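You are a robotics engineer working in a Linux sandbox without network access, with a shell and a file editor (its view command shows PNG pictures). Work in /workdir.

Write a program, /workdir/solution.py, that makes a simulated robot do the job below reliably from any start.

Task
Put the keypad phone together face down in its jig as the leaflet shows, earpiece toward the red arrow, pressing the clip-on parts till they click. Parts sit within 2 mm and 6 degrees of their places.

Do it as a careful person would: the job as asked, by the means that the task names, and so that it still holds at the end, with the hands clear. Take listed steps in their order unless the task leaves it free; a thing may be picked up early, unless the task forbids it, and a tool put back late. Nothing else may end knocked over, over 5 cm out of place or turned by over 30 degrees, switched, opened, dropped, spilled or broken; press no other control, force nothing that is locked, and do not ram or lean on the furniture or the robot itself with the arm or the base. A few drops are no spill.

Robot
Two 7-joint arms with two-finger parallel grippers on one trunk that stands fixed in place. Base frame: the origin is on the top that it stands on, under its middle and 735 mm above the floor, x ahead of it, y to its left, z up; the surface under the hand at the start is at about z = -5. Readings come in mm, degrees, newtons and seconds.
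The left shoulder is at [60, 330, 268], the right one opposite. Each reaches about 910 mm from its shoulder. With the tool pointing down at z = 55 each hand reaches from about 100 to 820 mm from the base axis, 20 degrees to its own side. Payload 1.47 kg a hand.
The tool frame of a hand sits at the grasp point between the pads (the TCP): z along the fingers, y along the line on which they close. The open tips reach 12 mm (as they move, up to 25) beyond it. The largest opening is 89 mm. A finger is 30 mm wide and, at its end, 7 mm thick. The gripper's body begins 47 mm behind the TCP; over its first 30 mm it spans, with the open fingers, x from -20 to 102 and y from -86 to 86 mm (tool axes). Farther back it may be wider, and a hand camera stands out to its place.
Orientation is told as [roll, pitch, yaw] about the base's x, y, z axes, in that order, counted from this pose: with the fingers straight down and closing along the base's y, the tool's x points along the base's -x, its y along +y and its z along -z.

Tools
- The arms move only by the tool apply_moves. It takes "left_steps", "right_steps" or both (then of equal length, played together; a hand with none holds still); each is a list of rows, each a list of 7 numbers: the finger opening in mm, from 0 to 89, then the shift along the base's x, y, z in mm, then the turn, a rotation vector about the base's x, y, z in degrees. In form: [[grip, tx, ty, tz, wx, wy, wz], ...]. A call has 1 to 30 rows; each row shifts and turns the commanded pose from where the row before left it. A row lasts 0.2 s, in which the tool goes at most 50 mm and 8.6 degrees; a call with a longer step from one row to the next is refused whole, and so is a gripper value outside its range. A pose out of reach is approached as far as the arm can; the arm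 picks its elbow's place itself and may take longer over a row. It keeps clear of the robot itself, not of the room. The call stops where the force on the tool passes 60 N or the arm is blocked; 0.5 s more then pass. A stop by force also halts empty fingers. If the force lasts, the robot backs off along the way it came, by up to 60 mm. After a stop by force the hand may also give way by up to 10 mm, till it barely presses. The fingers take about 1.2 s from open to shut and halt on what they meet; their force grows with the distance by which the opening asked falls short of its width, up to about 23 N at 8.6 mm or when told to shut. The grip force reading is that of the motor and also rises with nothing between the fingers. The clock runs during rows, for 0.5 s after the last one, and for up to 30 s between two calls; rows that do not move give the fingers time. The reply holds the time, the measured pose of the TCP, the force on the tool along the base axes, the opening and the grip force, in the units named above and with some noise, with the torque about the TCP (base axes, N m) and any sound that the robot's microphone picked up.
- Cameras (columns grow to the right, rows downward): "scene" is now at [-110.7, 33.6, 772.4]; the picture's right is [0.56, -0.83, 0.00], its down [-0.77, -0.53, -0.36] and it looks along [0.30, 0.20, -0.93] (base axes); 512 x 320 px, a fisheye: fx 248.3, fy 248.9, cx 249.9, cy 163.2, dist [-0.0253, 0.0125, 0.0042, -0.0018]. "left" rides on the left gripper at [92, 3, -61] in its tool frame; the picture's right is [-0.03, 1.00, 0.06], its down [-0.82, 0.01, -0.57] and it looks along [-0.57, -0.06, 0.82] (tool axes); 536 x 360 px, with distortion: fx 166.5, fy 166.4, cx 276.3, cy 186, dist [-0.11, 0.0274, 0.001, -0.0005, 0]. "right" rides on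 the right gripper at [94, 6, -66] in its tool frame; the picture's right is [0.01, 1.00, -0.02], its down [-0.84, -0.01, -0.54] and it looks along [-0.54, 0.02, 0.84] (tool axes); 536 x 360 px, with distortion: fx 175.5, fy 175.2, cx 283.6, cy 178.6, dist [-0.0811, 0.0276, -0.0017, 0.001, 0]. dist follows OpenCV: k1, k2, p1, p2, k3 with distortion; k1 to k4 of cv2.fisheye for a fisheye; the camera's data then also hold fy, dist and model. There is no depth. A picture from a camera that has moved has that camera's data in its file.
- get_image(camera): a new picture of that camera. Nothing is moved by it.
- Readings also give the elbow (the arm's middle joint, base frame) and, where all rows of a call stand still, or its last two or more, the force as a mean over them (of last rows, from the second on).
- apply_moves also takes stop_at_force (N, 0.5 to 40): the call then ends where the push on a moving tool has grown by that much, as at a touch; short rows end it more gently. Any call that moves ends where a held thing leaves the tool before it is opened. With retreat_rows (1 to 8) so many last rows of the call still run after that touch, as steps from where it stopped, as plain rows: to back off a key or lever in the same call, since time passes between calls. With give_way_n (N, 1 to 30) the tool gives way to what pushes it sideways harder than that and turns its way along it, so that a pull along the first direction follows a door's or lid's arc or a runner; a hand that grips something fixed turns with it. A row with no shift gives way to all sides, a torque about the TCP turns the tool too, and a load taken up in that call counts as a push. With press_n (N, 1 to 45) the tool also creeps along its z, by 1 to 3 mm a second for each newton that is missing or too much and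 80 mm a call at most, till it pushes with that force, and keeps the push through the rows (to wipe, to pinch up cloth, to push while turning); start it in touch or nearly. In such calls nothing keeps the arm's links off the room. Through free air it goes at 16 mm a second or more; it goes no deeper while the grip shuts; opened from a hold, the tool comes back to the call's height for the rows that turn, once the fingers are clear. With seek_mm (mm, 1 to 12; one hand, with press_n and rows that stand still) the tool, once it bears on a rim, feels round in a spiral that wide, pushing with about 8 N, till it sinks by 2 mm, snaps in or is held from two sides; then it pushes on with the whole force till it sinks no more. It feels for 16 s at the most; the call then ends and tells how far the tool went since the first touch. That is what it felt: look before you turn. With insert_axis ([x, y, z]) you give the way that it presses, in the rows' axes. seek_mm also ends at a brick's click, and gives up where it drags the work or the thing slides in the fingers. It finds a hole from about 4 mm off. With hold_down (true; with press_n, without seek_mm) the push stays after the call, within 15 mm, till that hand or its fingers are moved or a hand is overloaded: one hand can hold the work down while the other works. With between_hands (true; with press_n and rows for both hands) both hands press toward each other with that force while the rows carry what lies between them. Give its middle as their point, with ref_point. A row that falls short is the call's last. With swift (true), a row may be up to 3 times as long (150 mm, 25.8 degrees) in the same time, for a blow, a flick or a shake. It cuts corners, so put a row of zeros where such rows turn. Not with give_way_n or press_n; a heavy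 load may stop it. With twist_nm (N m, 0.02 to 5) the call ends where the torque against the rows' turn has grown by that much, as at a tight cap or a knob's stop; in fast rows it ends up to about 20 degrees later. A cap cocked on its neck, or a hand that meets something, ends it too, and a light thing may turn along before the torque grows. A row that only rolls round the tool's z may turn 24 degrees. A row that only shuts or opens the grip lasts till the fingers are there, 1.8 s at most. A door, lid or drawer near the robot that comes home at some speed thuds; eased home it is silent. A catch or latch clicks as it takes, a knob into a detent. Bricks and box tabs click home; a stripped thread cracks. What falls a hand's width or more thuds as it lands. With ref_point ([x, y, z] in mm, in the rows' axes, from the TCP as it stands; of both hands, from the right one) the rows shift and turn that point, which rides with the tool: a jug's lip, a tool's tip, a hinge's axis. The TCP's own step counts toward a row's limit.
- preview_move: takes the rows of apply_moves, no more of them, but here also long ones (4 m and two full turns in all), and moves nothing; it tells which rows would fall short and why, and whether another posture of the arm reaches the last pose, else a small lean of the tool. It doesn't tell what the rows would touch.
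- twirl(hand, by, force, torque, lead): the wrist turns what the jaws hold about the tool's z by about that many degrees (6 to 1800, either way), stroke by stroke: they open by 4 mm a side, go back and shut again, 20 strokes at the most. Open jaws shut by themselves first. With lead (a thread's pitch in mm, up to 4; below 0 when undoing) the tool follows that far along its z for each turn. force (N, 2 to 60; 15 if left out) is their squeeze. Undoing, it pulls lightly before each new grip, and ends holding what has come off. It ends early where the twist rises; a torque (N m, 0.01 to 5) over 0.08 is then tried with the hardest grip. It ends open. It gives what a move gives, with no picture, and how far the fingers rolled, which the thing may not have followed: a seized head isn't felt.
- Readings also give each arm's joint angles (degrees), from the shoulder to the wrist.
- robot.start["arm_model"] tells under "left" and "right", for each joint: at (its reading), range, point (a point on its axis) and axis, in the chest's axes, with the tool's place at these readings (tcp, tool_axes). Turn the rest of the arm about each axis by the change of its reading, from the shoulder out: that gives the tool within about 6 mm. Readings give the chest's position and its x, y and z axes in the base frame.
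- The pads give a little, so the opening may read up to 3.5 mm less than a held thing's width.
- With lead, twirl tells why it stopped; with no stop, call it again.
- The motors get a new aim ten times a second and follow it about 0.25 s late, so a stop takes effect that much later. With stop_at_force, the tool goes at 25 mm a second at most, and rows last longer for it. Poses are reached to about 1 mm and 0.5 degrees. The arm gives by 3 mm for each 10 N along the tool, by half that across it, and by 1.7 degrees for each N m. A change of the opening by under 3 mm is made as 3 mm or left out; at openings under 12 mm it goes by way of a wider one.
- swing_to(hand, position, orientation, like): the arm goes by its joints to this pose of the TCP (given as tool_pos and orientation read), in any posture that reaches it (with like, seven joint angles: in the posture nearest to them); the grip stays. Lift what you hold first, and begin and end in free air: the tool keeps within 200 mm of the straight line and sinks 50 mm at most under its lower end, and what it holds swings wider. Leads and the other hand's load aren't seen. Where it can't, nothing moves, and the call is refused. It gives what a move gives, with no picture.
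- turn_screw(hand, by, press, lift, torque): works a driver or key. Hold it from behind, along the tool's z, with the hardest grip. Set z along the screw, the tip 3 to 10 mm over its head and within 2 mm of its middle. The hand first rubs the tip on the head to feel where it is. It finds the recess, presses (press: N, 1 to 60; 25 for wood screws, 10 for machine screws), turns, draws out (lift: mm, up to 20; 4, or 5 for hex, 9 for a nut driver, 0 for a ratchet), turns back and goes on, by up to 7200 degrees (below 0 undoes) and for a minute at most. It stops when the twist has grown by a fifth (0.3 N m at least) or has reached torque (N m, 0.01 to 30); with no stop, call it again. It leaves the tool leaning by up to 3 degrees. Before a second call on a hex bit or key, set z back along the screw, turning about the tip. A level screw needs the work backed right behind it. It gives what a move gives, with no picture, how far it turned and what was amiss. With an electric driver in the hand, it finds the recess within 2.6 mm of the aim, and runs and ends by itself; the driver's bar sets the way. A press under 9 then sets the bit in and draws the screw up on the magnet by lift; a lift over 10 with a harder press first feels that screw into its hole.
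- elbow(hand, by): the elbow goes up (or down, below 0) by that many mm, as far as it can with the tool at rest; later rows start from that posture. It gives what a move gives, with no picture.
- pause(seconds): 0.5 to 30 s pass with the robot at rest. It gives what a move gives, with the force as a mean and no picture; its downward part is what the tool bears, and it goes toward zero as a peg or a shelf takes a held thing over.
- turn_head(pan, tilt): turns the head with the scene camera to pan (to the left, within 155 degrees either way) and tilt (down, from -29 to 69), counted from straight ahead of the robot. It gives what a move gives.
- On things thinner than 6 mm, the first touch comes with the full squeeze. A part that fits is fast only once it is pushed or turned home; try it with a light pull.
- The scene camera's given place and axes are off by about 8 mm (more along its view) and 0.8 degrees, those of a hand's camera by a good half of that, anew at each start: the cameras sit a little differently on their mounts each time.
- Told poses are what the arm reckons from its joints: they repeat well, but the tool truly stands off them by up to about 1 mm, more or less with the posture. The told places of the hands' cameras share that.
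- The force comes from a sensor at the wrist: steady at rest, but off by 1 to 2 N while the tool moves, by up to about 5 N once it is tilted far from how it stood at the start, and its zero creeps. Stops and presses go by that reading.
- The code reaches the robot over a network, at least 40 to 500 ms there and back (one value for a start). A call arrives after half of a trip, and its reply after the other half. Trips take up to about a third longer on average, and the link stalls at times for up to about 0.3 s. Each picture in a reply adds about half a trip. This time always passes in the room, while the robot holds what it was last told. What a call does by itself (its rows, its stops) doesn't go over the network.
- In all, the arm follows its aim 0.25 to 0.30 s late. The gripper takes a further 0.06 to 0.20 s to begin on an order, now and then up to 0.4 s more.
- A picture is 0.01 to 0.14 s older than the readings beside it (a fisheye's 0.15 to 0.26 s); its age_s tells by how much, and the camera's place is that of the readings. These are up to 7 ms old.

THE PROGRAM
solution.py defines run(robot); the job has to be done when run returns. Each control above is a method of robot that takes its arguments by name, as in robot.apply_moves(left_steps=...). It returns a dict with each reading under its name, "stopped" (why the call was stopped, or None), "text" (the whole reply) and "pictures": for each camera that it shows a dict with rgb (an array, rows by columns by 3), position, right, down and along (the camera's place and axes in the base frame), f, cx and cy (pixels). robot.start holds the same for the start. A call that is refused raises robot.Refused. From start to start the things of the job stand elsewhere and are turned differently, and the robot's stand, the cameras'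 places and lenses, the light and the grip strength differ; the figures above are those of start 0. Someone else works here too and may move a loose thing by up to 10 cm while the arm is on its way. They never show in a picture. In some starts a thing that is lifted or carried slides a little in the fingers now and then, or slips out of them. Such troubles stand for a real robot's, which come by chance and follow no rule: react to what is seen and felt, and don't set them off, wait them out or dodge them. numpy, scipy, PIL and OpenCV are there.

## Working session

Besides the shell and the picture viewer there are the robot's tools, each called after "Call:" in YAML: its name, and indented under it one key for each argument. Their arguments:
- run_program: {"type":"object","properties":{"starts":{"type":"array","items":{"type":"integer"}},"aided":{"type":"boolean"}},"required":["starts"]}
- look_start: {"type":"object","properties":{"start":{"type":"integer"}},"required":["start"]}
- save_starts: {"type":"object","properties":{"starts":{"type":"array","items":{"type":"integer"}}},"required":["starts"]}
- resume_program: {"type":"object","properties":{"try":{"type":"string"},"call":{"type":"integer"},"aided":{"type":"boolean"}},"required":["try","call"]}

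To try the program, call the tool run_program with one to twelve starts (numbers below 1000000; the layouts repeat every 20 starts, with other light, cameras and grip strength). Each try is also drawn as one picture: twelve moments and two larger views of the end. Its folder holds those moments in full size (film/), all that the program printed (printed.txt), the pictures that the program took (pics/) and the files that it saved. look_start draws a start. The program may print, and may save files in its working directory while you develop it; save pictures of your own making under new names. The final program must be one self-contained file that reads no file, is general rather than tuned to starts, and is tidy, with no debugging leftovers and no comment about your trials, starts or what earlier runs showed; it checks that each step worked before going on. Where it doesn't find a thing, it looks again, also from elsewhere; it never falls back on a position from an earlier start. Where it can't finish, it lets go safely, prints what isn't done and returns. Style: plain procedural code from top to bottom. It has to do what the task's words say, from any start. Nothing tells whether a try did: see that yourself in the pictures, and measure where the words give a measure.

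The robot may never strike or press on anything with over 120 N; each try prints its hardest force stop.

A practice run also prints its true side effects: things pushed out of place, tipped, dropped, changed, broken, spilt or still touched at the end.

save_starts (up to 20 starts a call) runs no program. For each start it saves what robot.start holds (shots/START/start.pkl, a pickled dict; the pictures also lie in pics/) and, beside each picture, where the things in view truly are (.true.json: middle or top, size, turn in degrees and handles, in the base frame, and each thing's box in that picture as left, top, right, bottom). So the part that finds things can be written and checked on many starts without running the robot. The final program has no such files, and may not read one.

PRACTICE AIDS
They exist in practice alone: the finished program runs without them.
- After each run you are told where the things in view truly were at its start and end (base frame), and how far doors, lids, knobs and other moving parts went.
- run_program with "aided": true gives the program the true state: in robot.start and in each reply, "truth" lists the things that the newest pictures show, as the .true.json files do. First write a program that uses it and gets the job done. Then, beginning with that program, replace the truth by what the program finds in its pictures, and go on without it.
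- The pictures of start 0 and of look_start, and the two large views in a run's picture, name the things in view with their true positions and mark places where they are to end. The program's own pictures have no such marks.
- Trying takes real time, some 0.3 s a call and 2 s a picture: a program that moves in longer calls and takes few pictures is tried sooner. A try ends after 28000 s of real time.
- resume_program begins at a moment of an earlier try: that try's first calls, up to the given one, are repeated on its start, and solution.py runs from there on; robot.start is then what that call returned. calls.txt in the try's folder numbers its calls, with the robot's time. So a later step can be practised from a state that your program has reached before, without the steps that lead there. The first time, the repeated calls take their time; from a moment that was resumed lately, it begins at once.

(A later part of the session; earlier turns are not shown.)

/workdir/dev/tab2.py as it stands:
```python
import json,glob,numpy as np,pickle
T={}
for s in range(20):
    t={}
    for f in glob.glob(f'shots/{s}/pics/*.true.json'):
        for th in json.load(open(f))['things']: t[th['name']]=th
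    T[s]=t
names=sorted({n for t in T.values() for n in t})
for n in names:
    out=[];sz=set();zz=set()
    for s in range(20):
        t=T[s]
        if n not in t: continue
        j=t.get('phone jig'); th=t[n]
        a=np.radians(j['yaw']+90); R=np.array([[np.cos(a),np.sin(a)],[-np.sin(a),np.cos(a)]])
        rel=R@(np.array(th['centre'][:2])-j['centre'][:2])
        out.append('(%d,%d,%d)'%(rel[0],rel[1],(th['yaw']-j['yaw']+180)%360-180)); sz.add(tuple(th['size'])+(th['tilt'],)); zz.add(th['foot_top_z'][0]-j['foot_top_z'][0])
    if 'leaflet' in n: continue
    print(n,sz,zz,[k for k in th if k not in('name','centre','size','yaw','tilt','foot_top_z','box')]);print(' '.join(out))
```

View /workdir/pics/a.png

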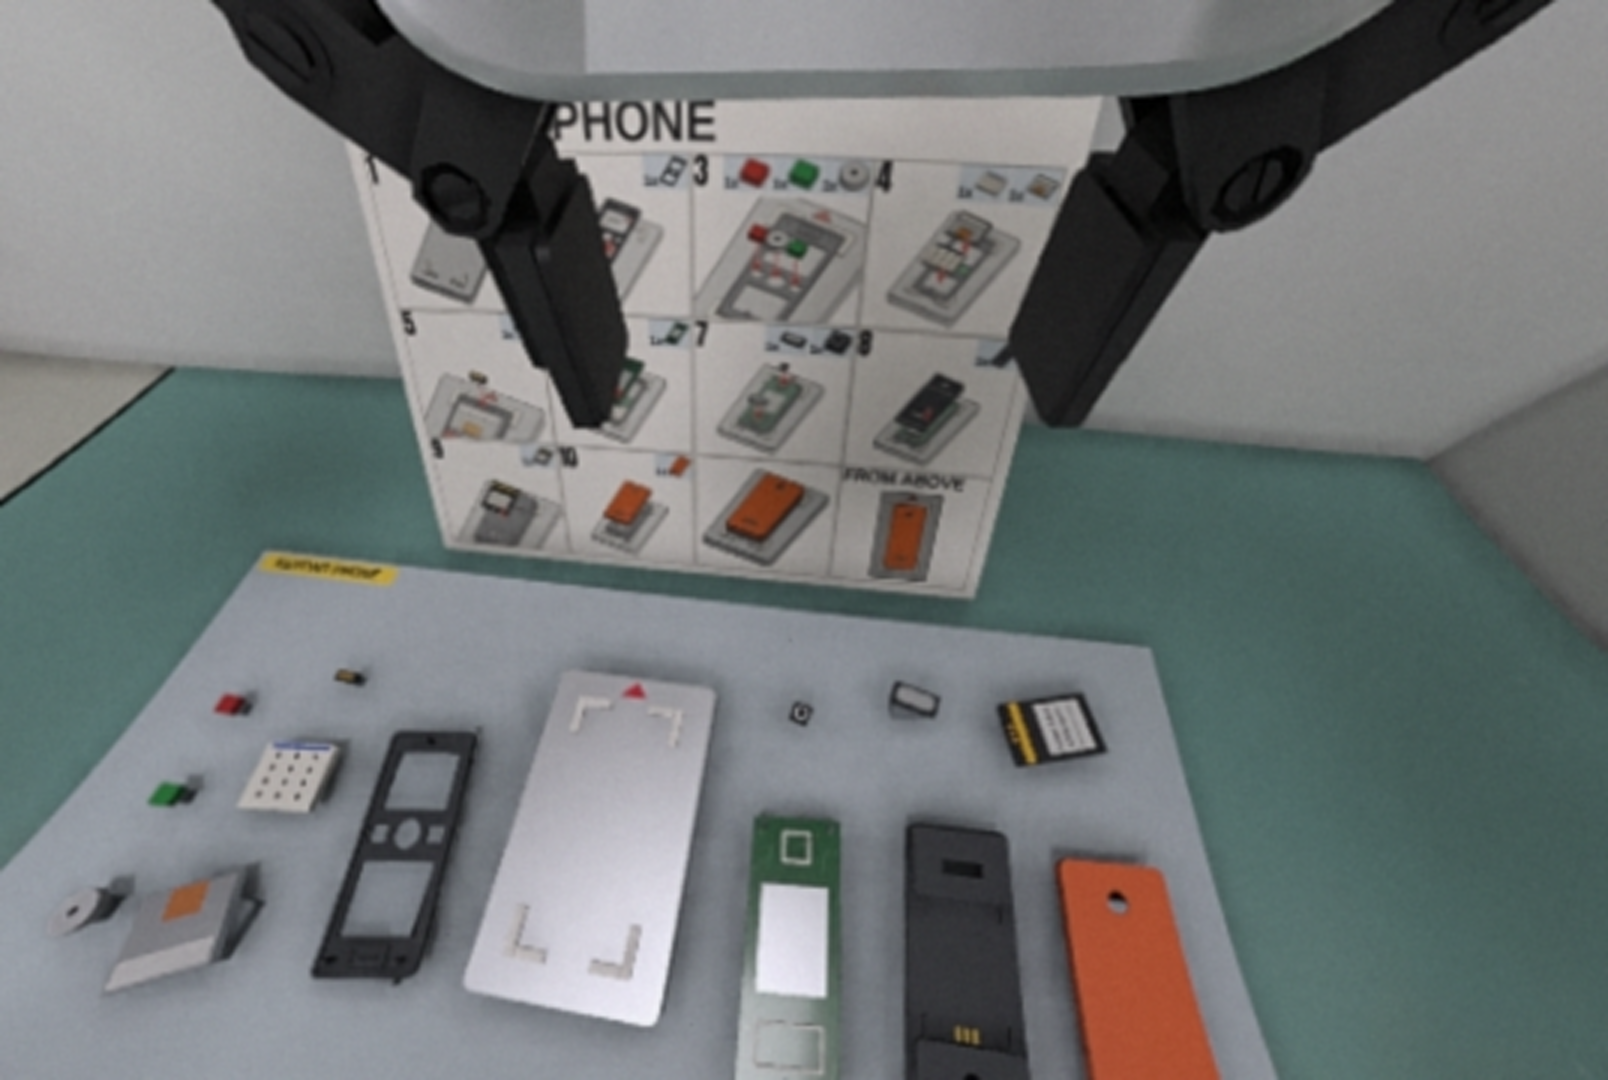

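```bash
cd /workdir; grep -A20 -E "^(rear frame|green circuit board)$" dev/tab.txt | grep -E "^   (16|18|17) "; python3 - <<'E'
import cv2,numpy as np
rows=[]
for s in (16,18,17):
    rows.append(np.hstack([cv2.rotate(cv2.imread(f'/workdir/shots/{s}/pics/000_{c}.png'),cv2.ROTATE_180) for c in ('left','right')]))
cv2.imwrite('/workdir/pics/a.png',cv2.resize(np.vstack(rows),None,fx=1.6,fy=1.6,interpolation=cv2.INTER_CUBIC))
import pickle
for s in range(20):
    d=pickle.load(open(f'shots/{s}/start.pkl','rb'))
    for c in ('left','right'):
        p=d['pictures'][c]
        print(s,c,p['rgb'].shape,(p['position']-d[c+'_tool_pos']).round(1),p['along'].round(2),p['f'],p['cx'],p['cy'],p['dist'],p['model'])
E
```

```text
   16 [255, -103, 9] [50, 120, 4] 88.0 0 [7.0, 10.0] rel [ -42. -109.] -180.0
   17 [287, -79, 15] [50, 120, 4] -91.0 0 [13.0, 17.0] rel [ -37. -108.] 4.0
   18 [322, -164, 9] [50, 120, 4] -88.0 0 [7.0, 11.0] rel [ -40. -116.] 4.0
   16 [250, -282, 13] [56, 126, 14] 89.0 0 [6.0, 20.0] rel [ -41. -288.] -179.0
   17 [275, -170, 19] [56, 126, 14] -101.0 0 [13.0, 26.0] rel [ -41. -199.] -6.0
   18 [329, -158, 15] [56, 126, 14] 95.0 11 [-1.0, 31.0] rel [ -33. -110.] -173.0
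0 left (360, 536, 3) [-92.9   2.6  62.7] [ 0.57 -0.06 -0.82] 166.5 276.3 186.0 [-0.11    0.0274  0.001  -0.0005  0.    ] radial
0 right (360, 536, 3) [-94.6   6.1  66.9] [ 0.54  0.02 -0.84] 175.5 283.6 178.6 [-0.0811  0.0276 -0.0017  0.001   0.    ] radial
1 left (360, 536, 3) [-88.4   5.7  65. ] [ 0.57 -0.05 -0.82] 178.3 272.5 173.2 [-0.0961  0.0216  0.0004 -0.0013  0.    ] radial
1 right (360, 536, 3) [-85.8   4.5  62.5] [ 0.45  0.04 -0.89] 161.1 270.3 181.6 [-0.086   0.0197  0.0009 -0.0009  0.    ] radial
2 left (360, 536, 3) [-90.3   4.4  66.4] [ 0.53  0.01 -0.85] 176.3 269.7 169.6 [-0.1025  0.0229  0.0014  0.0005  0.    ] radial
2 right (360, 536, 3) [-90.6  -5.6  62.7] [ 0.48  0.05 -0.88] 156.7 272.4 179.6 [-0.0877  0.0216 -0.0021 -0.0001  0.    ] radial
3 left (360, 536, 3) [-93.6   4.6  62.8] [ 0.54 -0.03 -0.84] 168.1 266.6 177.9 [-0.1061  0.0286  0.0018 -0.0007  0.    ] radial
3 right (360, 536, 3) [-85.   -5.4  61.3] [ 0.57 -0.04 -0.82] 180.6 265.8 175.8 [-0.0573  0.0112 -0.      0.0015  0.    ] radial
4 left (360, 536, 3) [-86.2   6.3  62.3] [ 0.54  0.03 -0.84] 158.9 264.2 179.7 [-0.0714  0.0216 -0.0005  0.0009  0.    ] radial
4 right (360, 536, 3) [-91.   -2.9  64.5] [ 0.58 -0.01 -0.81] 166.7 272.6 185.1 [-0.1019  0.0193  0.0011  0.0016  0.    ] radial
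5 left (360, 536, 3) [-92.8  -2.7  67.2] [ 0.57 -0.01 -0.82] 176.5 270.8 188.3 [-0.0576  0.0173 -0.0001 -0.0013  0.    ] radial
5 right (360, 536, 3) [-95.   -4.   66.9] [ 0.46 -0.03 -0.89] 185.8 267.4 181.9 [-0.1198  0.018   0.0004 -0.0019  0.    ] radial
6 left (360, 536, 3) [-93.2  -5.   66.5] [ 0.58  0.05 -0.81] 205.9 276.4 172.0 [-0.077   0.0064  0.0011  0.001   0.    ] radial
6 right (360, 536, 3) [-88.9  -5.2  63. ] [ 0.58 -0.05 -0.81] 175.8 274.5 177.2 [-0.1086  0.0324  0.0003  0.0004  0.    ] radial
7 left (360, 536, 3) [-94.4  -3.2  64.3] [ 0.47 -0.02 -0.88] 174.1 273.6 183.6 [-0.0674  0.0279  0.0004  0.0009  0.    ] radial
7 right (360, 536, 3) [-96.6  -1.7  66.8] [ 0.46  0.05 -0.88] 168.5 271.0 173.6 [-1.14e-01  2.35e-02 -1.30e-03 -1.00e-04  0.00e+00] radial
8 left (360, 536, 3) [-87.3  -0.3  62.3] [ 0.57  0.06 -0.82] 166.5 280.5 190.8 [-0.0467  0.0199  0.      0.0017  0.    ] radial
8 right (360, 536, 3) [-92.8   1.5  62.2] [ 0.58 -0.01 -0.81] 167.5 255.2 175.7 [-0.0805  0.024  -0.0002  0.0017  0.    ] radial
9 left (360, 536, 3) [-90.    1.4  65.7] [ 0.54 -0.06 -0.84] 173.3 272.1 169.9 [-0.1124  0.0291 -0.0005  0.0012  0.    ] radial
9 right (360, 536, 3) [-85.9   4.9  61.3] [ 0.46 -0.05 -0.89] 164.8 270.9 180.4 [-0.045   0.0225  0.0011  0.0001  0.    ] radial
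10 left (360, 536, 3) [-90.6  -5.6  61.5] [ 0.46  0.05 -0.89] 162.6 275.9 185.7 [-0.0724  0.022   0.0025 -0.0005  0.    ] radial
10 right (360, 536, 3) [-89.9  -4.9  60.7] [ 0.56 -0.01 -0.83] 161.8 271.6 188.7 [-0.0629  0.0091 -0.002  -0.0009  0.    ] radial
11 left (360, 536, 3) [-86.7   2.3  61.8] [ 0.45  0.05 -0.89] 170.8 270.3 176.6 [-0.0689  0.0278  0.0006  0.0011  0.    ] radial
11 right (360, 536, 3) [-96.4   3.7  66.2] [ 0.51 -0.06 -0.86] 194.2 265.8 182.0 [-0.1163  0.0138  0.0012  0.001   0.    ] radial
12 left (360, 536, 3) [-90.1  -4.5  66.9] [ 0.49  0.06 -0.87] 173.2 257.4 183.1 [-0.0902  0.02    0.0015 -0.0005  0.    ] radial
12 right (360, 536, 3) [-88.6   0.5  66.3] [ 0.44  0.01 -0.9 ] 177.3 268.9 174.4 [-0.0423  0.0039  0.0001  0.0004  0.    ] radial
13 left (360, 536, 3) [-94.8   5.8  64.6] [ 0.54  0.03 -0.84] 166.3 261.9 179.1 [-0.0547  0.0127 -0.0004  0.001   0.    ] radial
13 right (360, 536, 3) [-91.5  -5.6  64.9] [ 0.49 -0.03 -0.87] 162.8 267.0 175.2 [-0.0542  0.0224 -0.0005 -0.0015  0.    ] radial
14 left (360, 536, 3) [-88.7  -1.9  63.3] [ 0.5  -0.04 -0.87] 167.8 264.6 185.8 [-0.0645  0.0087  0.0016 -0.      0.    ] radial
14 right (360, 536, 3) [-92.7  -4.9  64. ] [ 0.58 -0.04 -0.82] 171.8 273.2 190.5 [-0.0502  0.0072 -0.0003 -0.0015  0.    ] radial
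15 left (360, 536, 3) [-89.7   6.8  62.9] [ 0.59  0.04 -0.81] 172.6 261.0 176.3 [-0.0681  0.0272  0.0003 -0.0008  0.    ] radial
15 right (360, 536, 3) [-85.9   6.5  64.2] [ 0.47 -0.03 -0.88] 212.8 266.8 187.1 [-0.077   0.0031 -0.0011 -0.0019  0.    ] radial
16 left (360, 536, 3) [-93.9  -1.6  66.6] [ 0.48  0.01 -0.88] 253.1 267.8 176.6 [-0.0431 -0.0135  0.0006 -0.0001  0.    ] radial
16 right (360, 536, 3) [-91.1  -5.8  65.9] [ 0.44 -0.05 -0.9 ] 200.4 267.4 182.6 [-0.0761  0.0045 -0.002   0.0007  0.    ] radial
17 left (360, 536, 3) [-91.5  -2.1  63.1] [ 0.51 -0.06 -0.86] 295.2 274.2 172.7 [-0.1032 -0.003  -0.0031 -0.0008  0.    ] radial
17 right (360, 536, 3) [-89.9  -3.3  64.9] [ 0.59 -0.05 -0.81] 179.9 271.1 177.4 [-0.0746  0.0071 -0.0021  0.0006  0.    ] radial
18 left (360, 536, 3) [-91.1  -0.2  64.3] [ 0.46  0.05 -0.88] 161.9 260.6 182.6 [-0.0984  0.0239 -0.0017  0.0003  0.    ] radial
18 right (360, 536, 3) [-93.3  -5.2  62.5] [ 0.57  0.07 -0.82] 159.7 267.6 185.7 [-0.0899  0.0228 -0.0015  0.0001  0.    ] radial
19 left (360, 536, 3) [-89.    0.8  61.3] [ 0.46 -0.04 -0.89] 172.1 268.8 180.6 [-0.0927  0.0174 -0.0006 -0.0004  0.    ] radial
19 right (360, 536, 3) [-89.6  -2.7  65.3] [ 0.57  0.   -0.82] 198.6 261.9 179.7 [-0.0953  0.0096  0.0002 -0.0026  0.    ] radial
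```

View /workdir/pics/a.png

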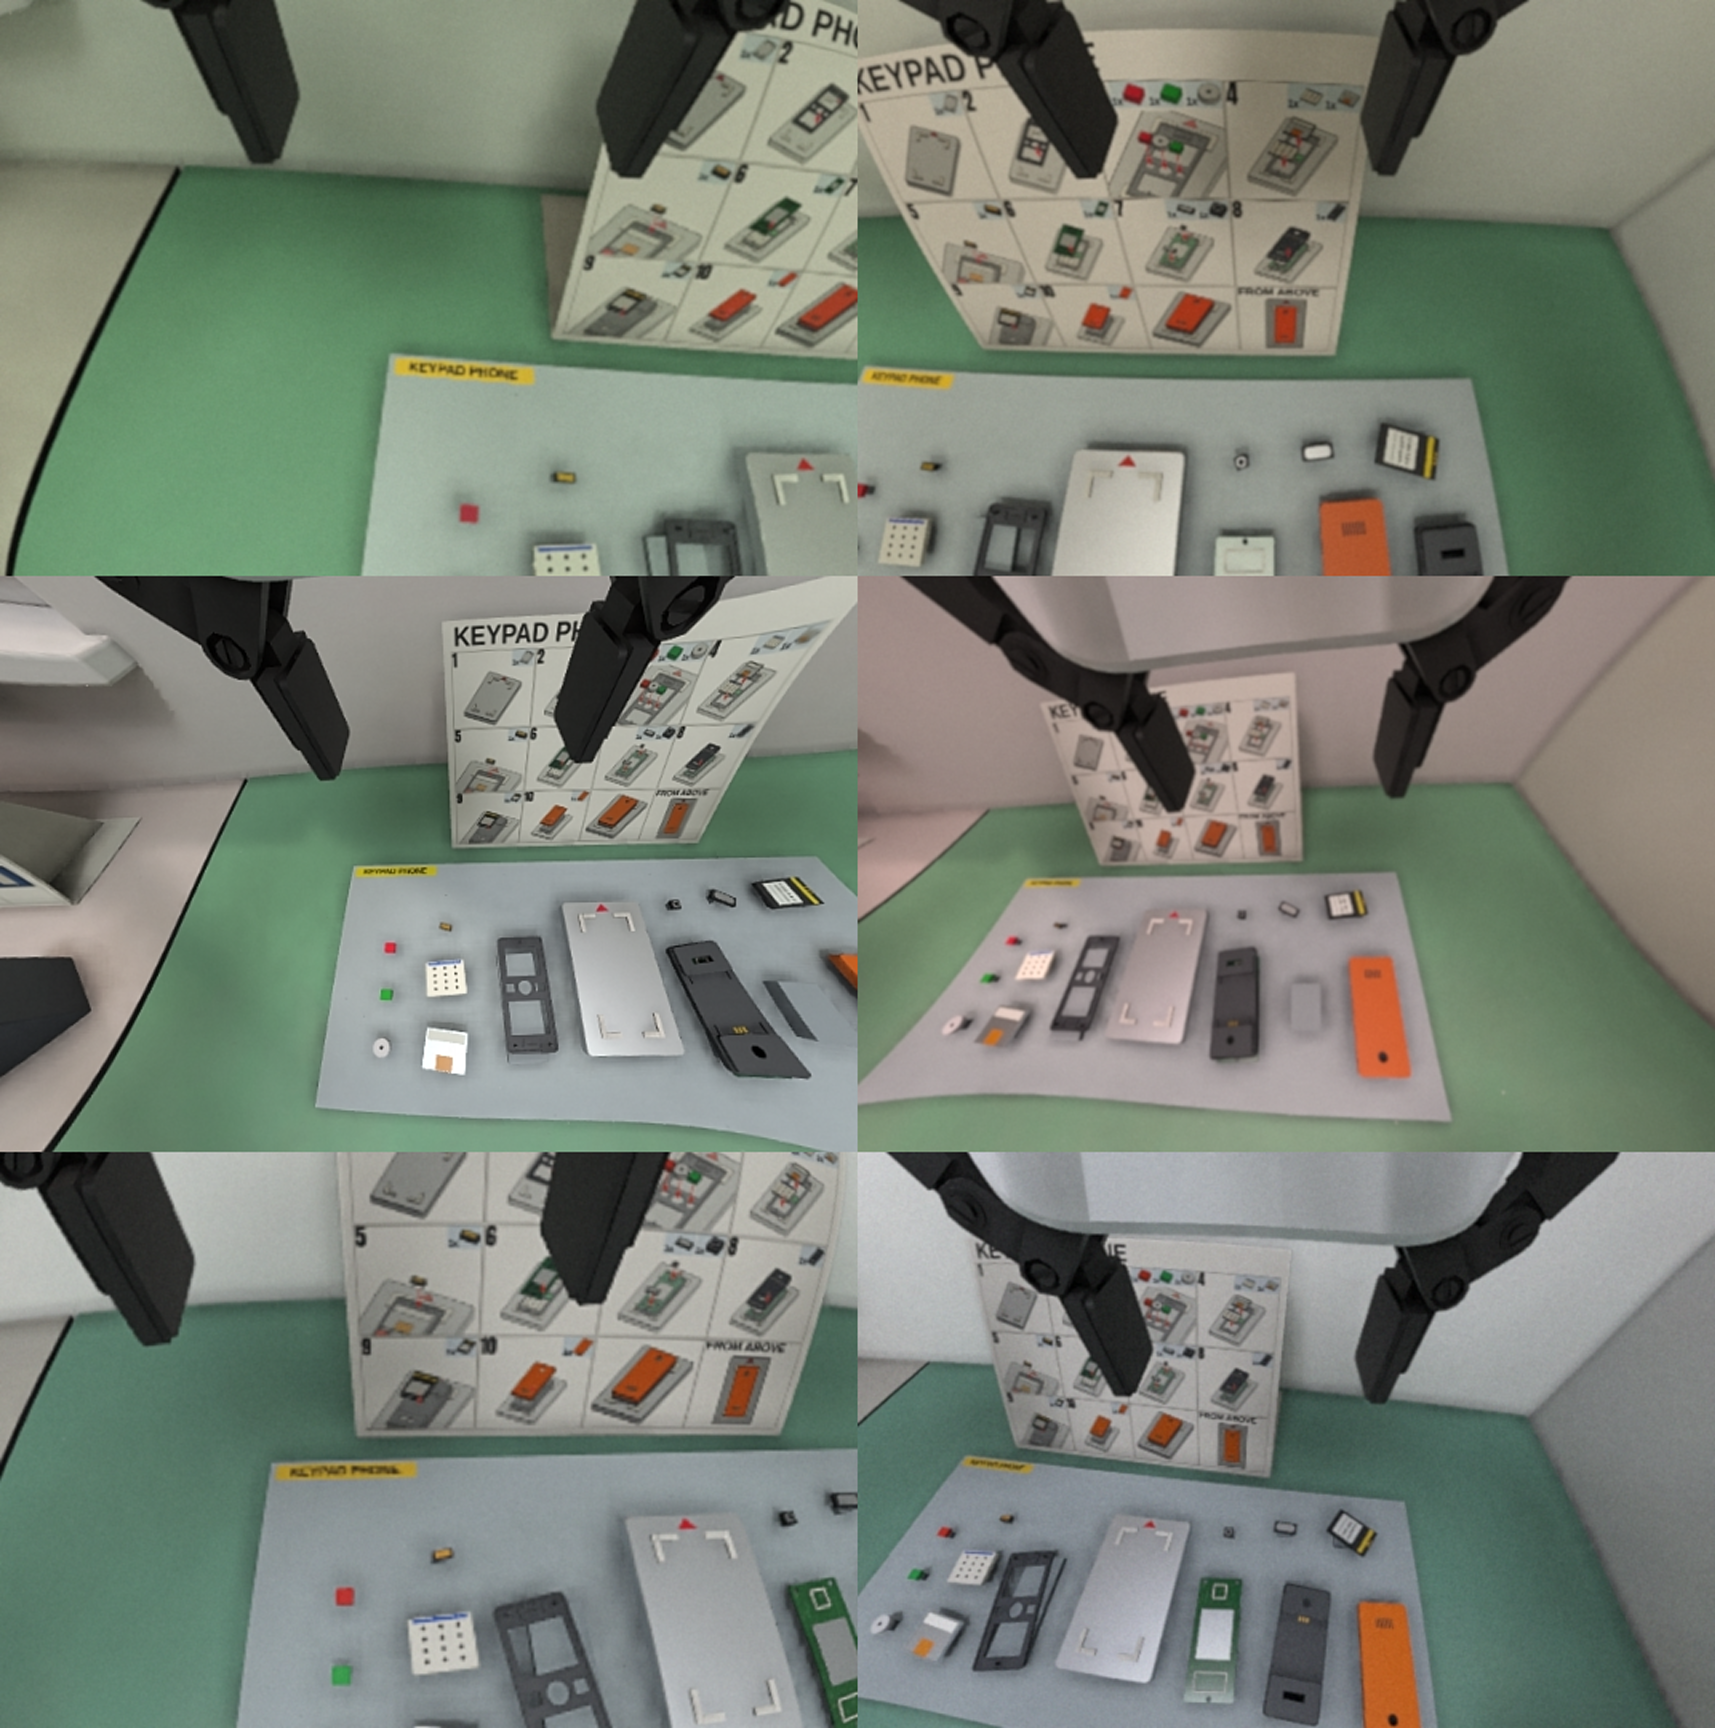

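Call:
save_starts:
  starts: [20,21,22,23,24,25,26,27,28,29,30,31,32,33,34,35,36,37,38,39]

```text
shots/20: start.pkl, pics/000_scene.true.json, pics/000_right.true.json, pics/000_left.true.json
shots/21: start.pkl, pics/000_scene.true.json, pics/000_right.true.json, pics/000_left.true.json
shots/22: start.pkl, pics/000_scene.true.json, pics/000_right.true.json, pics/000_left.true.json
shots/23: start.pkl, pics/000_scene.true.json, pics/000_right.true.json, pics/000_left.true.json
shots/24: start.pkl, pics/000_scene.true.json, pics/000_right.true.json, pics/000_left.true.json
shots/25: start.pkl, pics/000_scene.true.json, pics/000_right.true.json, pics/000_left.true.json
shots/26: start.pkl, pics/000_scene.true.json, pics/000_right.true.json, pics/000_left.true.json
shots/27: start.pkl, pics/000_scene.true.json, pics/000_right.true.json, pics/000_left.true.json
shots/28: start.pkl, pics/000_scene.true.json, pics/000_right.true.json, pics/000_left.true.json
shots/29: start.pkl, pics/000_scene.true.json, pics/000_right.true.json, pics/000_left.true.json
shots/30: start.pkl, pics/000_scene.true.json, pics/000_right.true.json, pics/000_left.true.json
shots/31: start.pkl, pics/000_scene.true.json, pics/000_right.true.json, pics/000_left.true.json
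shots/32: start.pkl, pics/000_scene.true.json, pics/000_right.true.json, pics/000_left.true.json
shots/33: start.pkl, pics/000_scene.true.json, pics/000_right.true.json, pics/000_left.true.json
shots/34: start.pkl, pics/000_scene.true.json, pics/000_right.true.json, pics/000_left.true.json
shots/35: start.pkl, pics/000_scene.true.json, pics/000_right.true.json, pics/000_left.true.json
shots/36: start.pkl, pics/000_scene.true.json, pics/000_right.true.json, pics/000_left.true.json
shots/37: start.pkl, pics/000_scene.true.json, pics/000_right.true.json, pics/000_left.true.json
shots/38: start.pkl, pics/000_scene.true.json, pics/000_right.true.json, pics/000_left.true.json
shots/39: start.pkl, pics/000_scene.true.json, pics/000_right.true.json, pics/000_left.true.json
```

Call:
save_starts:
  starts: [40,41,42,43,44,45,46,47,48,49,50,51,52,53,54,55,56,57,58,59]

```text
shots/40: start.pkl, pics/000_scene.true.json, pics/000_right.true.json, pics/000_left.true.json
shots/41: start.pkl, pics/000_scene.true.json, pics/000_right.true.json, pics/000_left.true.json
shots/42: start.pkl, pics/000_scene.true.json, pics/000_right.true.json, pics/000_left.true.json
shots/43: start.pkl, pics/000_scene.true.json, pics/000_right.true.json, pics/000_left.true.json
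shots/44: start.pkl, pics/000_scene.true.json, pics/000_right.true.json, pics/000_left.true.json
shots/45: start.pkl, pics/000_scene.true.json, pics/000_right.true.json, pics/000_left.true.json
shots/46: start.pkl, pics/000_scene.true.json, pics/000_right.true.json, pics/000_left.true.json
shots/47: start.pkl, pics/000_scene.true.json, pics/000_right.true.json, pics/000_left.true.json
shots/48: start.pkl, pics/000_scene.true.json, pics/000_right.true.json, pics/000_left.true.json
shots/49: start.pkl, pics/000_scene.true.json, pics/000_right.true.json, pics/000_left.true.json
shots/50: start.pkl, pics/000_scene.true.json, pics/000_right.true.json, pics/000_left.true.json
shots/51: start.pkl, pics/000_scene.true.json, pics/000_right.true.json, pics/000_left.true.json
shots/52: start.pkl, pics/000_scene.true.json, pics/000_right.true.json, pics/000_left.true.json
shots/53: start.pkl, pics/000_scene.true.json, pics/000_right.true.json, pics/000_left.true.json
shots/54: start.pkl, pics/000_scene.true.json, pics/000_right.true.json, pics/000_left.true.json
shots/55: start.pkl, pics/000_scene.true.json, pics/000_right.true.json, pics/000_left.true.json
shots/56: start.pkl, pics/000_scene.true.json, pics/000_right.true.json, pics/000_left.true.json
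shots/57: start.pkl, pics/000_scene.true.json, pics/000_right.true.json, pics/000_left.true.json
shots/58: start.pkl, pics/000_scene.true.json, pics/000_right.true.json, pics/000_left.true.json
shots/59: start.pkl, pics/000_scene.true.json, pics/000_right.true.json, pics/000_left.true.json
```

```bash
cd /workdir; sed -i 's/range(20)/range(20,60)/g' dev/tab2.py; python3 dev/tab2.py | grep -v -A1 -E "^XXX" | awk 'NR%2==1{h=$0;next}{ if (h!~/jig|parts board/) {print h; print $0}}'; python3 - <<'E'
import pickle,json,glob
for s in range(20,60):
    d=pickle.load(open(f'/workdir/shots/{s}/start.pkl','rb'))
    t={}
    for f in glob.glob(f'/workdir/shots/{s}/pics/*.true.json'):
        for th in json.load(open(f))['things']: t[th['name']]=th
    print(s,[round(d['pictures'][c]['f']) for c in ('left','right')],t['phone jig']['centre'],t['phone jig']['yaw'],end=' | ')
E
```

```text
camera {(12.0, 12.0, 6.0, 0)} {8.0} []
(77,-106,162) (81,-101,-179) (78,-105,-169) (79,-105,0) (77,-108,-162) (79,-105,0) (80,-105,0) (77,-104,179) (80,-106,28) (78,-105,0) (78,-107,-179) (79,-108,-25) (82,-104,-21) (82,-109,-166) (85,-103,10) (80,-104,0) (77,-103,-159) (79,-102,-176) (80,-104,0) (79,-102,-12) (77,-106,162) (81,-101,-179) (78,-105,-169) (79,-105,0) (77,-107,-162) (79,-105,0) (80,-105,0) (77,-104,179) (80,-106,28) (78,-105,0) (78,-107,-179) (79,-108,-25) (82,-104,-21) (82,-109,-166) (85,-103,10) (80,-104,0) (77,-103,-159) (79,-102,-176) (80,-104,0) (79,-102,-12)
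display {(46.0, 40.0, 8.0, 0)} {8.0} []
(-82,215,-160) (-84,189,4) (-71,189,174) (-78,204,-6) (-78,204,-6) (-78,203,-6) (-82,216,105) (-80,203,-6) (-75,206,167) (-78,205,-6) (-78,204,-6) (-66,204,13) (-80,203,-6) (-81,203,-6) (-81,203,-1) (-80,202,-6) (-83,220,-87) (-78,204,-6) (-80,204,-6) (-69,210,-102) (-82,215,-160) (-84,189,4) (-71,189,174) (-78,204,-6) (-78,204,-6) (-78,203,-6) (-82,216,105) (-80,203,-6) (-75,206,167) (-78,205,-6) (-78,205,-6) (-66,204,13) (-80,203,-6) (-81,203,-6) (-81,203,-1) (-80,202,-6) (-83,220,-87) (-78,204,-6) (-80,204,-6) (-69,210,-102)
earpiece {(16.0, 7.0, 6.0, 0)} {8.0} []
(59,204,0) (56,205,161) (58,201,-162) (62,205,-24) (59,206,-170) (58,203,-174) (62,204,-12) (59,206,-169) (58,204,0) (63,203,-37) (58,203,-12) (59,203,165) (59,204,0) (58,205,-169) (60,198,15) (60,201,179) (62,200,-170) (56,205,165) (55,203,-177) (59,204,0) (56,205,161) (58,201,-162) (62,205,-24) (59,206,-170) (58,203,-174) (62,204,-12) (59,206,-169) (58,204,0) (63,204,-37) (58,204,-12) (59,203,165) (59,202,-16) (59,204,0) (58,205,-169) (60,198,15) (60,201,179) (62,200,-170) (56,205,165) (55,203,-177)
front shell {(56.0, 126.0, 11.0, 0)} {8.0} []
(-28,115,-172) (-31,104,-178) (-34,105,-178) (-37,104,-173) (-33,115,-177) (-30,99,4) (-46,122,-179) (-31,127,178) (-42,103,-8) (-18,98,2) (-50,122,-19) (-20,120,-171) (-19,104,-169) (-28,101,-7) (-27,111,-166) (-24,115,21) (-27,100,-1) (-35,126,11) (-19,110,-178) (-25,109,-176) (-28,115,-172) (-31,104,-178) (-34,105,-178) (-37,104,-173) (-33,115,-177) (-30,99,4) (-46,122,-179) (-31,127,178) (-42,103,-8) (-18,99,2) (-50,123,-19) (-20,120,-171) (-19,104,-169) (-28,101,-7) (-27,111,-166) (-24,115,21) (-27,100,-1) (-36,126,11) (-19,110,-178) (-25,109,-176)
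green call key {(13.0, 12.0, 8.0, 0)} {8.0} []
(-25,274,0) (-27,274,0) (-25,275,0) (-22,275,0) (-22,275,0) (-23,274,0) (-24,274,0) (-25,275,0) (-26,274,0) (-23,275,0) (-23,275,0) (-23,274,0) (-25,274,0) (-25,274,0) (-26,275,0) (-26,275,0) (-24,275,0) (-23,275,0) (-25,275,0) (-26,275,0) (-25,274,0) (-27,274,0) (-25,275,0) (-22,275,0) (-22,275,0) (-23,274,0) (-24,274,0) (-25,275,0) (-26,274,0) (-23,275,0) (-23,275,0) (-23,274,0) (-25,274,0) (-25,274,0) (-26,275,0) (-26,275,0) (-24,275,0) (-23,275,0) (-25,275,0) (-26,275,0)
green circuit board {(50.0, 120.0, 4.0, 0)} {8.0} []
(-42,-113,3) (-40,-106,-10) (-41,-113,-18) (-35,-110,173) (-41,-106,165) (-42,-115,-13) (-41,-112,4) (-36,-108,161) (-40,-115,6) (-40,-108,-162) (-34,-112,16) (-38,-111,-4) (-41,-112,165) (-35,-111,172) (-40,-118,-169) (-36,-113,-1) (-42,-108,-180) (-36,-107,4) (-39,-116,4) (-38,-117,178) (-42,-113,3) (-40,-106,-10) (-41,-113,-18) (-35,-110,173) (-41,-106,165) (-42,-115,-13) (-41,-112,4) (-36,-108,161) (-40,-115,6) (-40,-108,-162) (-34,-111,16) (-38,-111,-4) (-41,-112,165) (-35,-111,172) (-40,-118,-169) (-36,-113,-1) (-42,-108,-180) (-36,-107,4) (-39,-116,4) (-38,-117,178)
keypad {(46.0, 38.0, 8.0, 0)} {8.0, 7.0} []
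(-5,203,5) (-6,203,5) (-5,203,5) (-3,203,5) (-3,204,5) (-3,203,5) (-4,203,5) (-5,203,5) (-6,203,5) (-3,204,5) (-3,203,5) (-3,203,5) (-5,204,5) (-5,203,5) (-6,204,5) (-5,203,5) (-4,203,5) (-2,203,5) (-5,203,5) (-6,203,5) (-5,203,5) (-6,203,5) (-5,203,5) (-3,203,5) (-3,204,5) (-3,203,5) (-4,203,5) (-5,203,5) (-6,203,5) (-3,204,5) (-3,204,5) (-3,203,5) (-5,204,5) (-5,203,5) (-6,204,5) (-5,203,5) (-5,203,5) (-2,204,5) (-5,203,5) (-6,203,5)
orange back cover {(56.0, 126.0, 8.0, 0)} {8.0, 9.0} []
(-48,-284,1) (-53,-284,176) (-38,-288,-180) (-42,-287,-180) (-38,-292,179) (-42,-287,-180) (-40,-288,-180) (-29,-287,177) (-38,-288,-180) (-33,-286,-178) (-59,-285,173) (-46,-290,-176) (-38,-287,176) (-29,-292,-5) (-38,-289,-180) (-54,-286,-1) (-18,-203,-178) (-53,-294,-179) (-44,-283,-180) (-32,-292,178) (-48,-284,1) (-53,-284,176) (-38,-288,-180) (-42,-287,-180) (-38,-292,179) (-42,-287,-180) (-40,-288,-180) (-29,-287,177) (-38,-288,-180) (-33,-286,-178) (-59,-284,173) (-46,-290,-176) (-38,-287,176) (-29,-292,-5) (-38,-289,-180) (-54,-286,-1) (-18,-203,-178) (-52,-294,-179) (-44,-283,-180) (-32,-292,178)
rear frame {(56.0, 126.0, 14.0, 0), (56.0, 126.0, 14.0, 11)} {8.0, 0.0, 7.0} []
(-39,-200,-180) (-51,-201,176) (-28,-202,-174) (-41,-199,-180) (-41,-200,-10) (-41,-199,-180) (-40,-200,-14) (-29,-196,-178) (-24,-204,-3) (-41,-199,-180) (-65,-201,-173) (-50,-198,179) (-28,-203,164) (-27,-196,-179) (-23,-199,-176) (-39,-200,173) (-40,-287,-179) (-40,-199,-6) (-32,-110,-173) (-39,-200,-180) (-39,-200,-180) (-51,-201,176) (-28,-202,-174) (-41,-199,-180) (-41,-200,-10) (-42,-200,-180) (-40,-200,-14) (-29,-196,-178) (-24,-204,-3) (-41,-199,-180) (-65,-200,-173) (-50,-198,179) (-28,-203,164) (-27,-196,-179) (-23,-199,-176) (-39,-200,173) (-40,-287,-179) (-40,-199,-6) (-33,-110,-174) (-39,-200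,-180)
red call key {(13.0, 12.0, 8.0, 0)} {8.0} []
(28,275,0) (28,274,0) (28,275,0) (31,274,0) (32,274,0) (31,274,0) (31,274,0) (29,275,0) (28,275,0) (31,275,0) (31,274,0) (31,274,0) (29,275,0) (29,274,0) (29,275,0) (28,275,0) (30,275,0) (32,274,0) (29,275,0) (28,275,0) (28,275,0) (28,274,0) (28,275,0) (31,274,0) (32,274,0) (31,274,0) (31,274,0) (29,275,0) (28,275,0) (31,275,0) (31,274,0) (31,274,0) (29,275,0) (29,274,0) (29,275,0) (28,275,0) (30,275,0) (32,274,0) (29,275,0) (28,275,0)
ringer speaker {(30.0, 14.0, 6.0, 0)} {8.0} []
(95,-177,165) (90,-168,5) (91,-174,8) (85,-178,-145) (91,-174,-26) (89,-173,39) (88,-171,11) (88,-180,-10) (91,-171,29) (84,-175,162) (90,-179,25) (87,-178,5) (95,-178,153) (95,-174,37) (91,-175,8) (93,-176,-157) (85,-174,6) (92,-175,177) (88,-175,151) (91,-172,170) (95,-177,165) (90,-168,5) (91,-174,8) (85,-178,-145) (91,-174,-26) (89,-173,39) (88,-171,11) (88,-180,-10) (91,-171,29) (84,-175,162) (90,-178,25) (87,-178,5) (95,-178,153) (95,-174,37) (91,-175,8) (93,-176,-157) (85,-174,6) (92,-175,177) (88,-175,151) (91,-172,170)
round menu key {(19.0, 19.0, 8.0, 0)} {8.0} []
(-81,275,0) (-81,274,0) (-80,274,0) (-78,275,0) (-77,275,0) (-78,274,0) (-79,274,0) (-80,274,0) (-81,274,0) (-78,276,0) (-78,275,0) (-78,274,0) (-80,275,0) (-81,274,0) (-81,274,0) (-81,274,0) (-79,275,0) (-77,275,0) (-80,275,0) (-81,275,0) (-81,275,0) (-81,274,0) (-80,274,0) (-78,275,0) (-77,275,0) (-78,274,0) (-79,274,0) (-80,274,0) (-81,274,0) (-78,276,0) (-78,276,0) (-78,274,0) (-80,275,0) (-81,274,0) (-81,274,0) (-81,274,0) (-79,275,0) (-77,275,0) (-80,275,0) (-81,275,0)
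small battery {(38.0, 58.0, 6.0, 0)} {8.0} []
(86,-262,104) (93,-264,-64) (90,-264,-83) (84,-261,87) (83,-266,-96) (91,-260,84) (93,-263,114) (87,-262,58) (88,-264,-70) (84,-262,-77) (84,-260,-87) (84,-261,77) (96,-260,-95) (90,-259,119) (90,-263,-109) (89,-259,70) (84,-261,-107) (94,-263,-123) (95,-258,-83) (91,-266,74) (86,-262,104) (93,-264,-64) (90,-263,-83) (84,-261,87) (83,-266,-96) (91,-260,84) (93,-263,114) (87,-262,58) (88,-264,-70) (84,-262,-77) (84,-259,-87) (84,-261,77) (96,-260,-95) (90,-259,119) (90,-263,-109) (89,-259,70) (84,-261,-107) (94,-263,-123) (95,-258,-83) (91,-266,74)
20 [173, 174] [314.0, 25.0, 13.0] -97.0 | 21 [176, 180] [321.0, -41.0, 12.0] -85.0 | 22 [166, 161] [325.0, 19.0, 9.0] -84.0 | 23 [180, 179] [342.0, 11.0, 13.0] -96.0 | 24 [151, 191] [315.0, 23.0, 17.0] -87.0 | 25 [180, 166] [300.0, 8.0, 17.0] -88.0 | 26 [166, 181] [321.0, -12.0, 8.0] -85.0 | 27 [246, 180] [288.0, 7.0, 13.0] -92.0 | 28 [193, 179] [287.0, -7.0, 15.0] -92.0 | 29 [180, 157] [340.0, 21.0, 12.0] -93.0 | 30 [152, 173] [333.0, -42.0, 16.0] -94.0 | 31 [155, 170] [333.0, -16.0, 10.0] -88.0 | 32 [156, 161] [354.0, -15.0, 14.0] -96.0 | 33 [189, 160] [333.0, -34.0, 8.0] -86.0 | 34 [170, 175] [279.0, 26.0, 13.0] -90.0 | 35 [187, 162] [330.0, -30.0, 12.0] -88.0 | 36 [277, 165] [301.0, 4.0, 8.0] -92.0 | 37 [179, 208] [333.0, 25.0, 14.0] -95.0 | 38 [158, 180] [366.0, -49.0, 9.0] -92.0 | 39 [164, 165] [366.0, -21.0, 13.0] -84.0 | 40 [201, 168] [314.0, 25.0, 13.0] -97.0 | 41 [177, 231] [321.0, -41.0, 12.0] -85.0 | 42 [144, 252] [325.0, 19.0, 9.0] -84.0 | 43 [179, 182] [342.0, 11.0, 13.0] -96.0 | 44 [188, 174] [315.0, 23.0, 17.0] -87.0 | 45 [178, 154] [300.0, 8.0, 17.0] -88.0 | 46 [161, 200] [321.0, -12.0, 8.0] -85.0 | 47 [156, 182] [288.0, 7.0, 13.0] -92.0 | 48 [161, 212] [287.0, -7.0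, 15.0] -92.0 | 49 [174, 265] [340.0, 21.0, 12.0] -93.0 | 50 [184, 172] [333.0, -43.0, 16.0] -94.0 | 51 [182, 172] [333.0, -16.0, 10.0] -88.0 | 52 [184, 285] [354.0, -15.0, 14.0] -96.0 | 53 [190, 161] [333.0, -34.0, 8.0] -86.0 | 54 [206, 167] [279.0, 26.0, 13.0] -90.0 | 55 [205, 179] [330.0, -30.0, 12.0] -88.0 | 56 [174, 247] [301.0, 4.0, 8.0] -92.0 | 57 [151, 199] [333.0, 25.0, 14.0] -95.0 | 58 [222, 176] [366.0, -49.0, 9.0] -92.0 | 59 [169, 171] [366.0, -21.0, 13.0] -84.0 | 
```

```bash
cd /workdir; cat > dev/base.py <<'E'
import numpy as np, pickle, time, os
from scipy.spatial.transform import Rotation as Rot
R0=np.diag([-1.,1,-1])
def Rrpy(r,p,y): return Rot.from_euler('xyz',[r,p,y],degrees=True).as_matrix()@R0
class Bot:
    def __init__(s,robot):
        s.r=robot; s.last=robot.start; s.grip={h:min(89,max(0,robot.start[h+'_grip_width'])) for h in('left','right')}; s.shots=[]; s.truth={}; s.note(robot.start)
    def note(s,r):
        if 'left_tool_pos' in r: s.last=r
        for t in r.get('truth',[]) or []: s.truth[t['name']]=t
        return r
    def pose(s,h): return np.array(s.last[h+'_tool_pos']),Rrpy(*s.last[h+'_orientation'])
    def move(s,h,p,R=None,grip=None,step=45,ang=8,still=0,**kw):
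        p0,Ra=s.pose(h)
        if R is None: R=Ra
        if grip is not None: s.grip[h]=grip
        d=np.array(p,float)-p0; w=Rot.from_matrix(R@Ra.T).as_rotvec(degrees=True)
        n=int(max(1,np.ceil(np.linalg.norm(d)/step),np.ceil(np.linalg.norm(w)/ang)))
        rows=[[s.grip[h],*(d/n),*(w/n)]]*n+[[s.grip[h],0,0,0,0,0,0]]*still
        for i in range(0,len(rows),30):
            r=s.note(s.r.apply_moves(**{h+'_steps':[[float(v) for v in x] for x in rows[i:i+30]]},**kw))
            if r['stopped']: break
        return r
    def shot(s,h,tag=''):
        r=s.note(s.r.get_image(camera=h))
        s.shots.append(dict(tag=tag,hand=h,pic=r['pictures'][h],reading={k:v for k,v in s.last.items() if k not in('pictures','arm_model')},truth=r.get('truth')))
        return r
    def save(s,name='shots.pkl'): pickle.dump(s.shots,open(name,'wb'))
E
cat > dev/e1.py <<'E'
def run(robot):
    print(os.getcwd(), os.listdir('.'))
    print(type(robot.start.get('truth')), str(robot.start.get('truth'))[:1500])
    b=Bot(robot)
    h='left' if robot.start['pictures']['left']['f']>robot.start['pictures']['right']['f'] else 'right'
    o='right' if h=='left' else 'left'
    sg=1 if o=='left' else -1
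    t=time.time()
    r=b.move(o,[330,sg*420,300]); print(r['text'],r.keys(),list(r['pictures']),time.time()-t)
    t=time.time()
    r=b.shot(h); print(r['text'],r.keys(),time.time()-t)
    L=np.array(b.truth['keypad phone leaflet']['centre'])
    for z in (230,150,70):
      for dy in (140,45,-45,-140)[::1 if z!=150 else -1]:
        p=[L[0]-150+ (z-70)*0.3,L[1]+dy,z+20]
        r=b.move(h,p,Rrpy(0,-15,0),still=1); print(p,r['text'][:200] if r['stopped'] else '',r[h+'_tool_pos'],r[h+'_orientation'],r[h+'_joint angles'])
        b.shot(h,'leaf')
    b.save()
E
cat dev/base.py dev/e1.py > solution.py
```

```text
(no output)
```

Call:
run_program:
  starts: [17]
  aided: true

```text
start 17: the program ran to its end; ended at 24 s after 26 calls; force stops 0; side effects: none; picture: runs/005_start17/film.png
truly, at the start (base frame, mm): front shell middle [309.0, 154.0, 18.0], turned -84.0 degrees; display middle [273.0, 236.0, 17.0], turned -101.0 degrees; keypad middle [348.0, 228.0, 17.0], turned -90.0 degrees; round menu key middle [280.0, 306.0, 17.0], turned -95.0 degrees; green call key middle [334.0, 301.0, 17.0], turned -95.0 degrees; red call key middle [389.0, 296.0, 17.0], turned -95.0 degrees; earpiece middle [413.0, 219.0, 16.0], turned 95.0 degrees; green circuit board middle [287.0, -79.0, 15.0], turned -91.0 degrees; camera middle [403.0, -84.0, 16.0], turned 89.0 degrees; ringer speaker middle [410.0, -158.0, 16.0], turned 82.0 degrees; rear frame middle [275.0, -170.0, 19.0], turned -101.0 degrees; small battery middle [404.0, -246.0, 16.0], turned 142.0 degrees; orange back cover middle [254.0, -264.0, 17.0], turned 86.0 degrees; phone jig middle [333.0, 25.0, 14.0], turned -95.0 degrees; keypad phone parts board middle [338.0, 24.0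, 8.0], turned -95.0 degrees; keypad phone leaflet middle [612.0, 62.0, 129.0], turned -96.0 degrees
truly, at the end (base frame, mm): front shell middle [309.0, 154.0, 18.0], turned -84.0 degrees; display middle [273.0, 236.0, 17.0], turned -101.0 degrees; keypad middle [348.0, 228.0, 17.0], turned -90.0 degrees; earpiece middle [413.0, 219.0, 16.0], turned 95.0 degrees; green circuit board middle [287.0, -79.0, 15.0], turned -91.0 degrees; camera middle [403.0, -84.0, 16.0], turned 89.0 degrees; ringer speaker middle [410.0, -158.0, 16.0], turned 82.0 degrees; rear frame middle [275.0, -170.0, 19.0], turned -101.0 degrees; small battery middle [404.0, -246.0, 16.0], turned 142.0 degrees; orange back cover middle [254.0, -264.0, 17.0], turned 86.0 degrees; phone jig middle [333.0, 25.0, 14.0], turned -95.0 degrees; keypad phone parts board middle [338.0, 24.0, 8.0], turned -95.0 degrees; keypad phone leaflet middle [612.0, 62.0, 129.0], turned -96.0 degrees
n, tilt: [-33.3, 64.3]
hardest press of base, trunk or arm so far: 99 N
stops so far: 1
stopped in row 7 (right hand): the arm was blocked (forearm on something outside); the commanded pose is now the measured one dict_keys(['stopped', 'text', 'time_s', 'left_tool_pos', 'left_orientation', 'left_force', 'left_torque', 'left_grip_width', 'left_finger_force', 'left_joint angles', 'left_elbow', 'right_tool_pos', 'right_orientation', 'right_force', 'right_torque', 'right_grip_width', 'right_finger_force', 'right_joint angles', 'right_elbow', "right joints allow a turn about the tool's z of", 'the right forearm leant on something, up to 102 N', 'chest position', 'chest axes', 'head pan, tilt', 'hardest press of base, trunk or arm so far', 'stops so far', 'stopped in row 7 (right hand)', 'truth', 'pictures']) [] 1.304147720336914
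taken dict_keys(['stopped', 'text', 'taken', 'truth', 'pictures']) 0.5076816082000732
[np.float64(510.0), np.float64(202.0), 250]  [510.0, 202.2, 249.9] [0.1, -14.8, 0.0] [63.8, -15.1, -43.2, 128.8, -20.3, 50.0, -148.2]
[np.float64(510.0), np.float64(107.0), 250]  [509.4, 106.4, 249.9] [-0.2, -15.2, -0.1] [68.3, -5.0, -38.3, 121.8, -13.7, 49.6, -142.6]
[np.float64(510.0), np.float64(17.0), 250]  [510.4, 16.8, 249.9] [0.0, -15.2, 0.0] [70.2, 6.7, -33.6, 110.5, -6.8, 52.0, -139.2]
[np.float64(510.0), np.float64(-78.0), 250]  [510.0, -77.6, 250.2] [0.0, -15.1, 0.0] [73.4, 20.5, -32.9, 94.1, 0.8, 57.3, -137.0]
[np.float64(486.0), np.float64(-78.0), 170]  [486.2, -77.6, 169.4] [0.3, -14.7, -0.1] [74.0, 21.9, -30.3, 105.4, 0.0, 45.4, -133.5]
[np.float64(486.0), np.float64(17.0), 170]  [485.6, 16.4, 170.7] [-0.1, -15.2, 0.2] [75.4, 9.1, -37.1, 122.0, -6.4, 38.9, -136.0]
[np.float64(486.0), np.float64(107.0), 170]  [486.3, 106.8, 169.8] [-0.4, -15.0, 0.1] [70.1, -2.2, -40.3, 133.3, -14.4, 36.0, -139.5]
[np.float64(486.0), np.float64(202.0), 170]  [485.8, 202.2, 169.8] [0.3, -14.9, -0.2] [64.8, -12.6, -46.3, 140.7, -24.0, 36.1, -144.1]
[np.float64(462.0), np.float64(202.0), 90]  [462.2, 201.8, 90.4] [-0.2, -14.8, 0.0] [65.5, -2.5, -48.3, 149.7, -18.9, 18.6, -145.9]
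[np.float64(462.0), np.float64(107.0), 90]  [461.9, 106.8, 90.1] [0.2, -15.1, 0.0] [70.4, 6.2, -39.5, 141.4, -11.0, 21.3, -138.7]
[np.float64(462.0), np.float64(17.0), 90]  [461.5, 17.2, 89.9] [0.1, -15.1, 0.0] [75.5, 15.9, -35.2, 129.8, -2.5, 25.9, -135.6]
[np.float64(462.0), np.float64(-78.0), 90]  [462.2, -78.0, 89.7] [0.1, -15.1, 0.0] [76.6, 26.9, -30.2, 113.5, 2.8, 33.1, -131.9]
```

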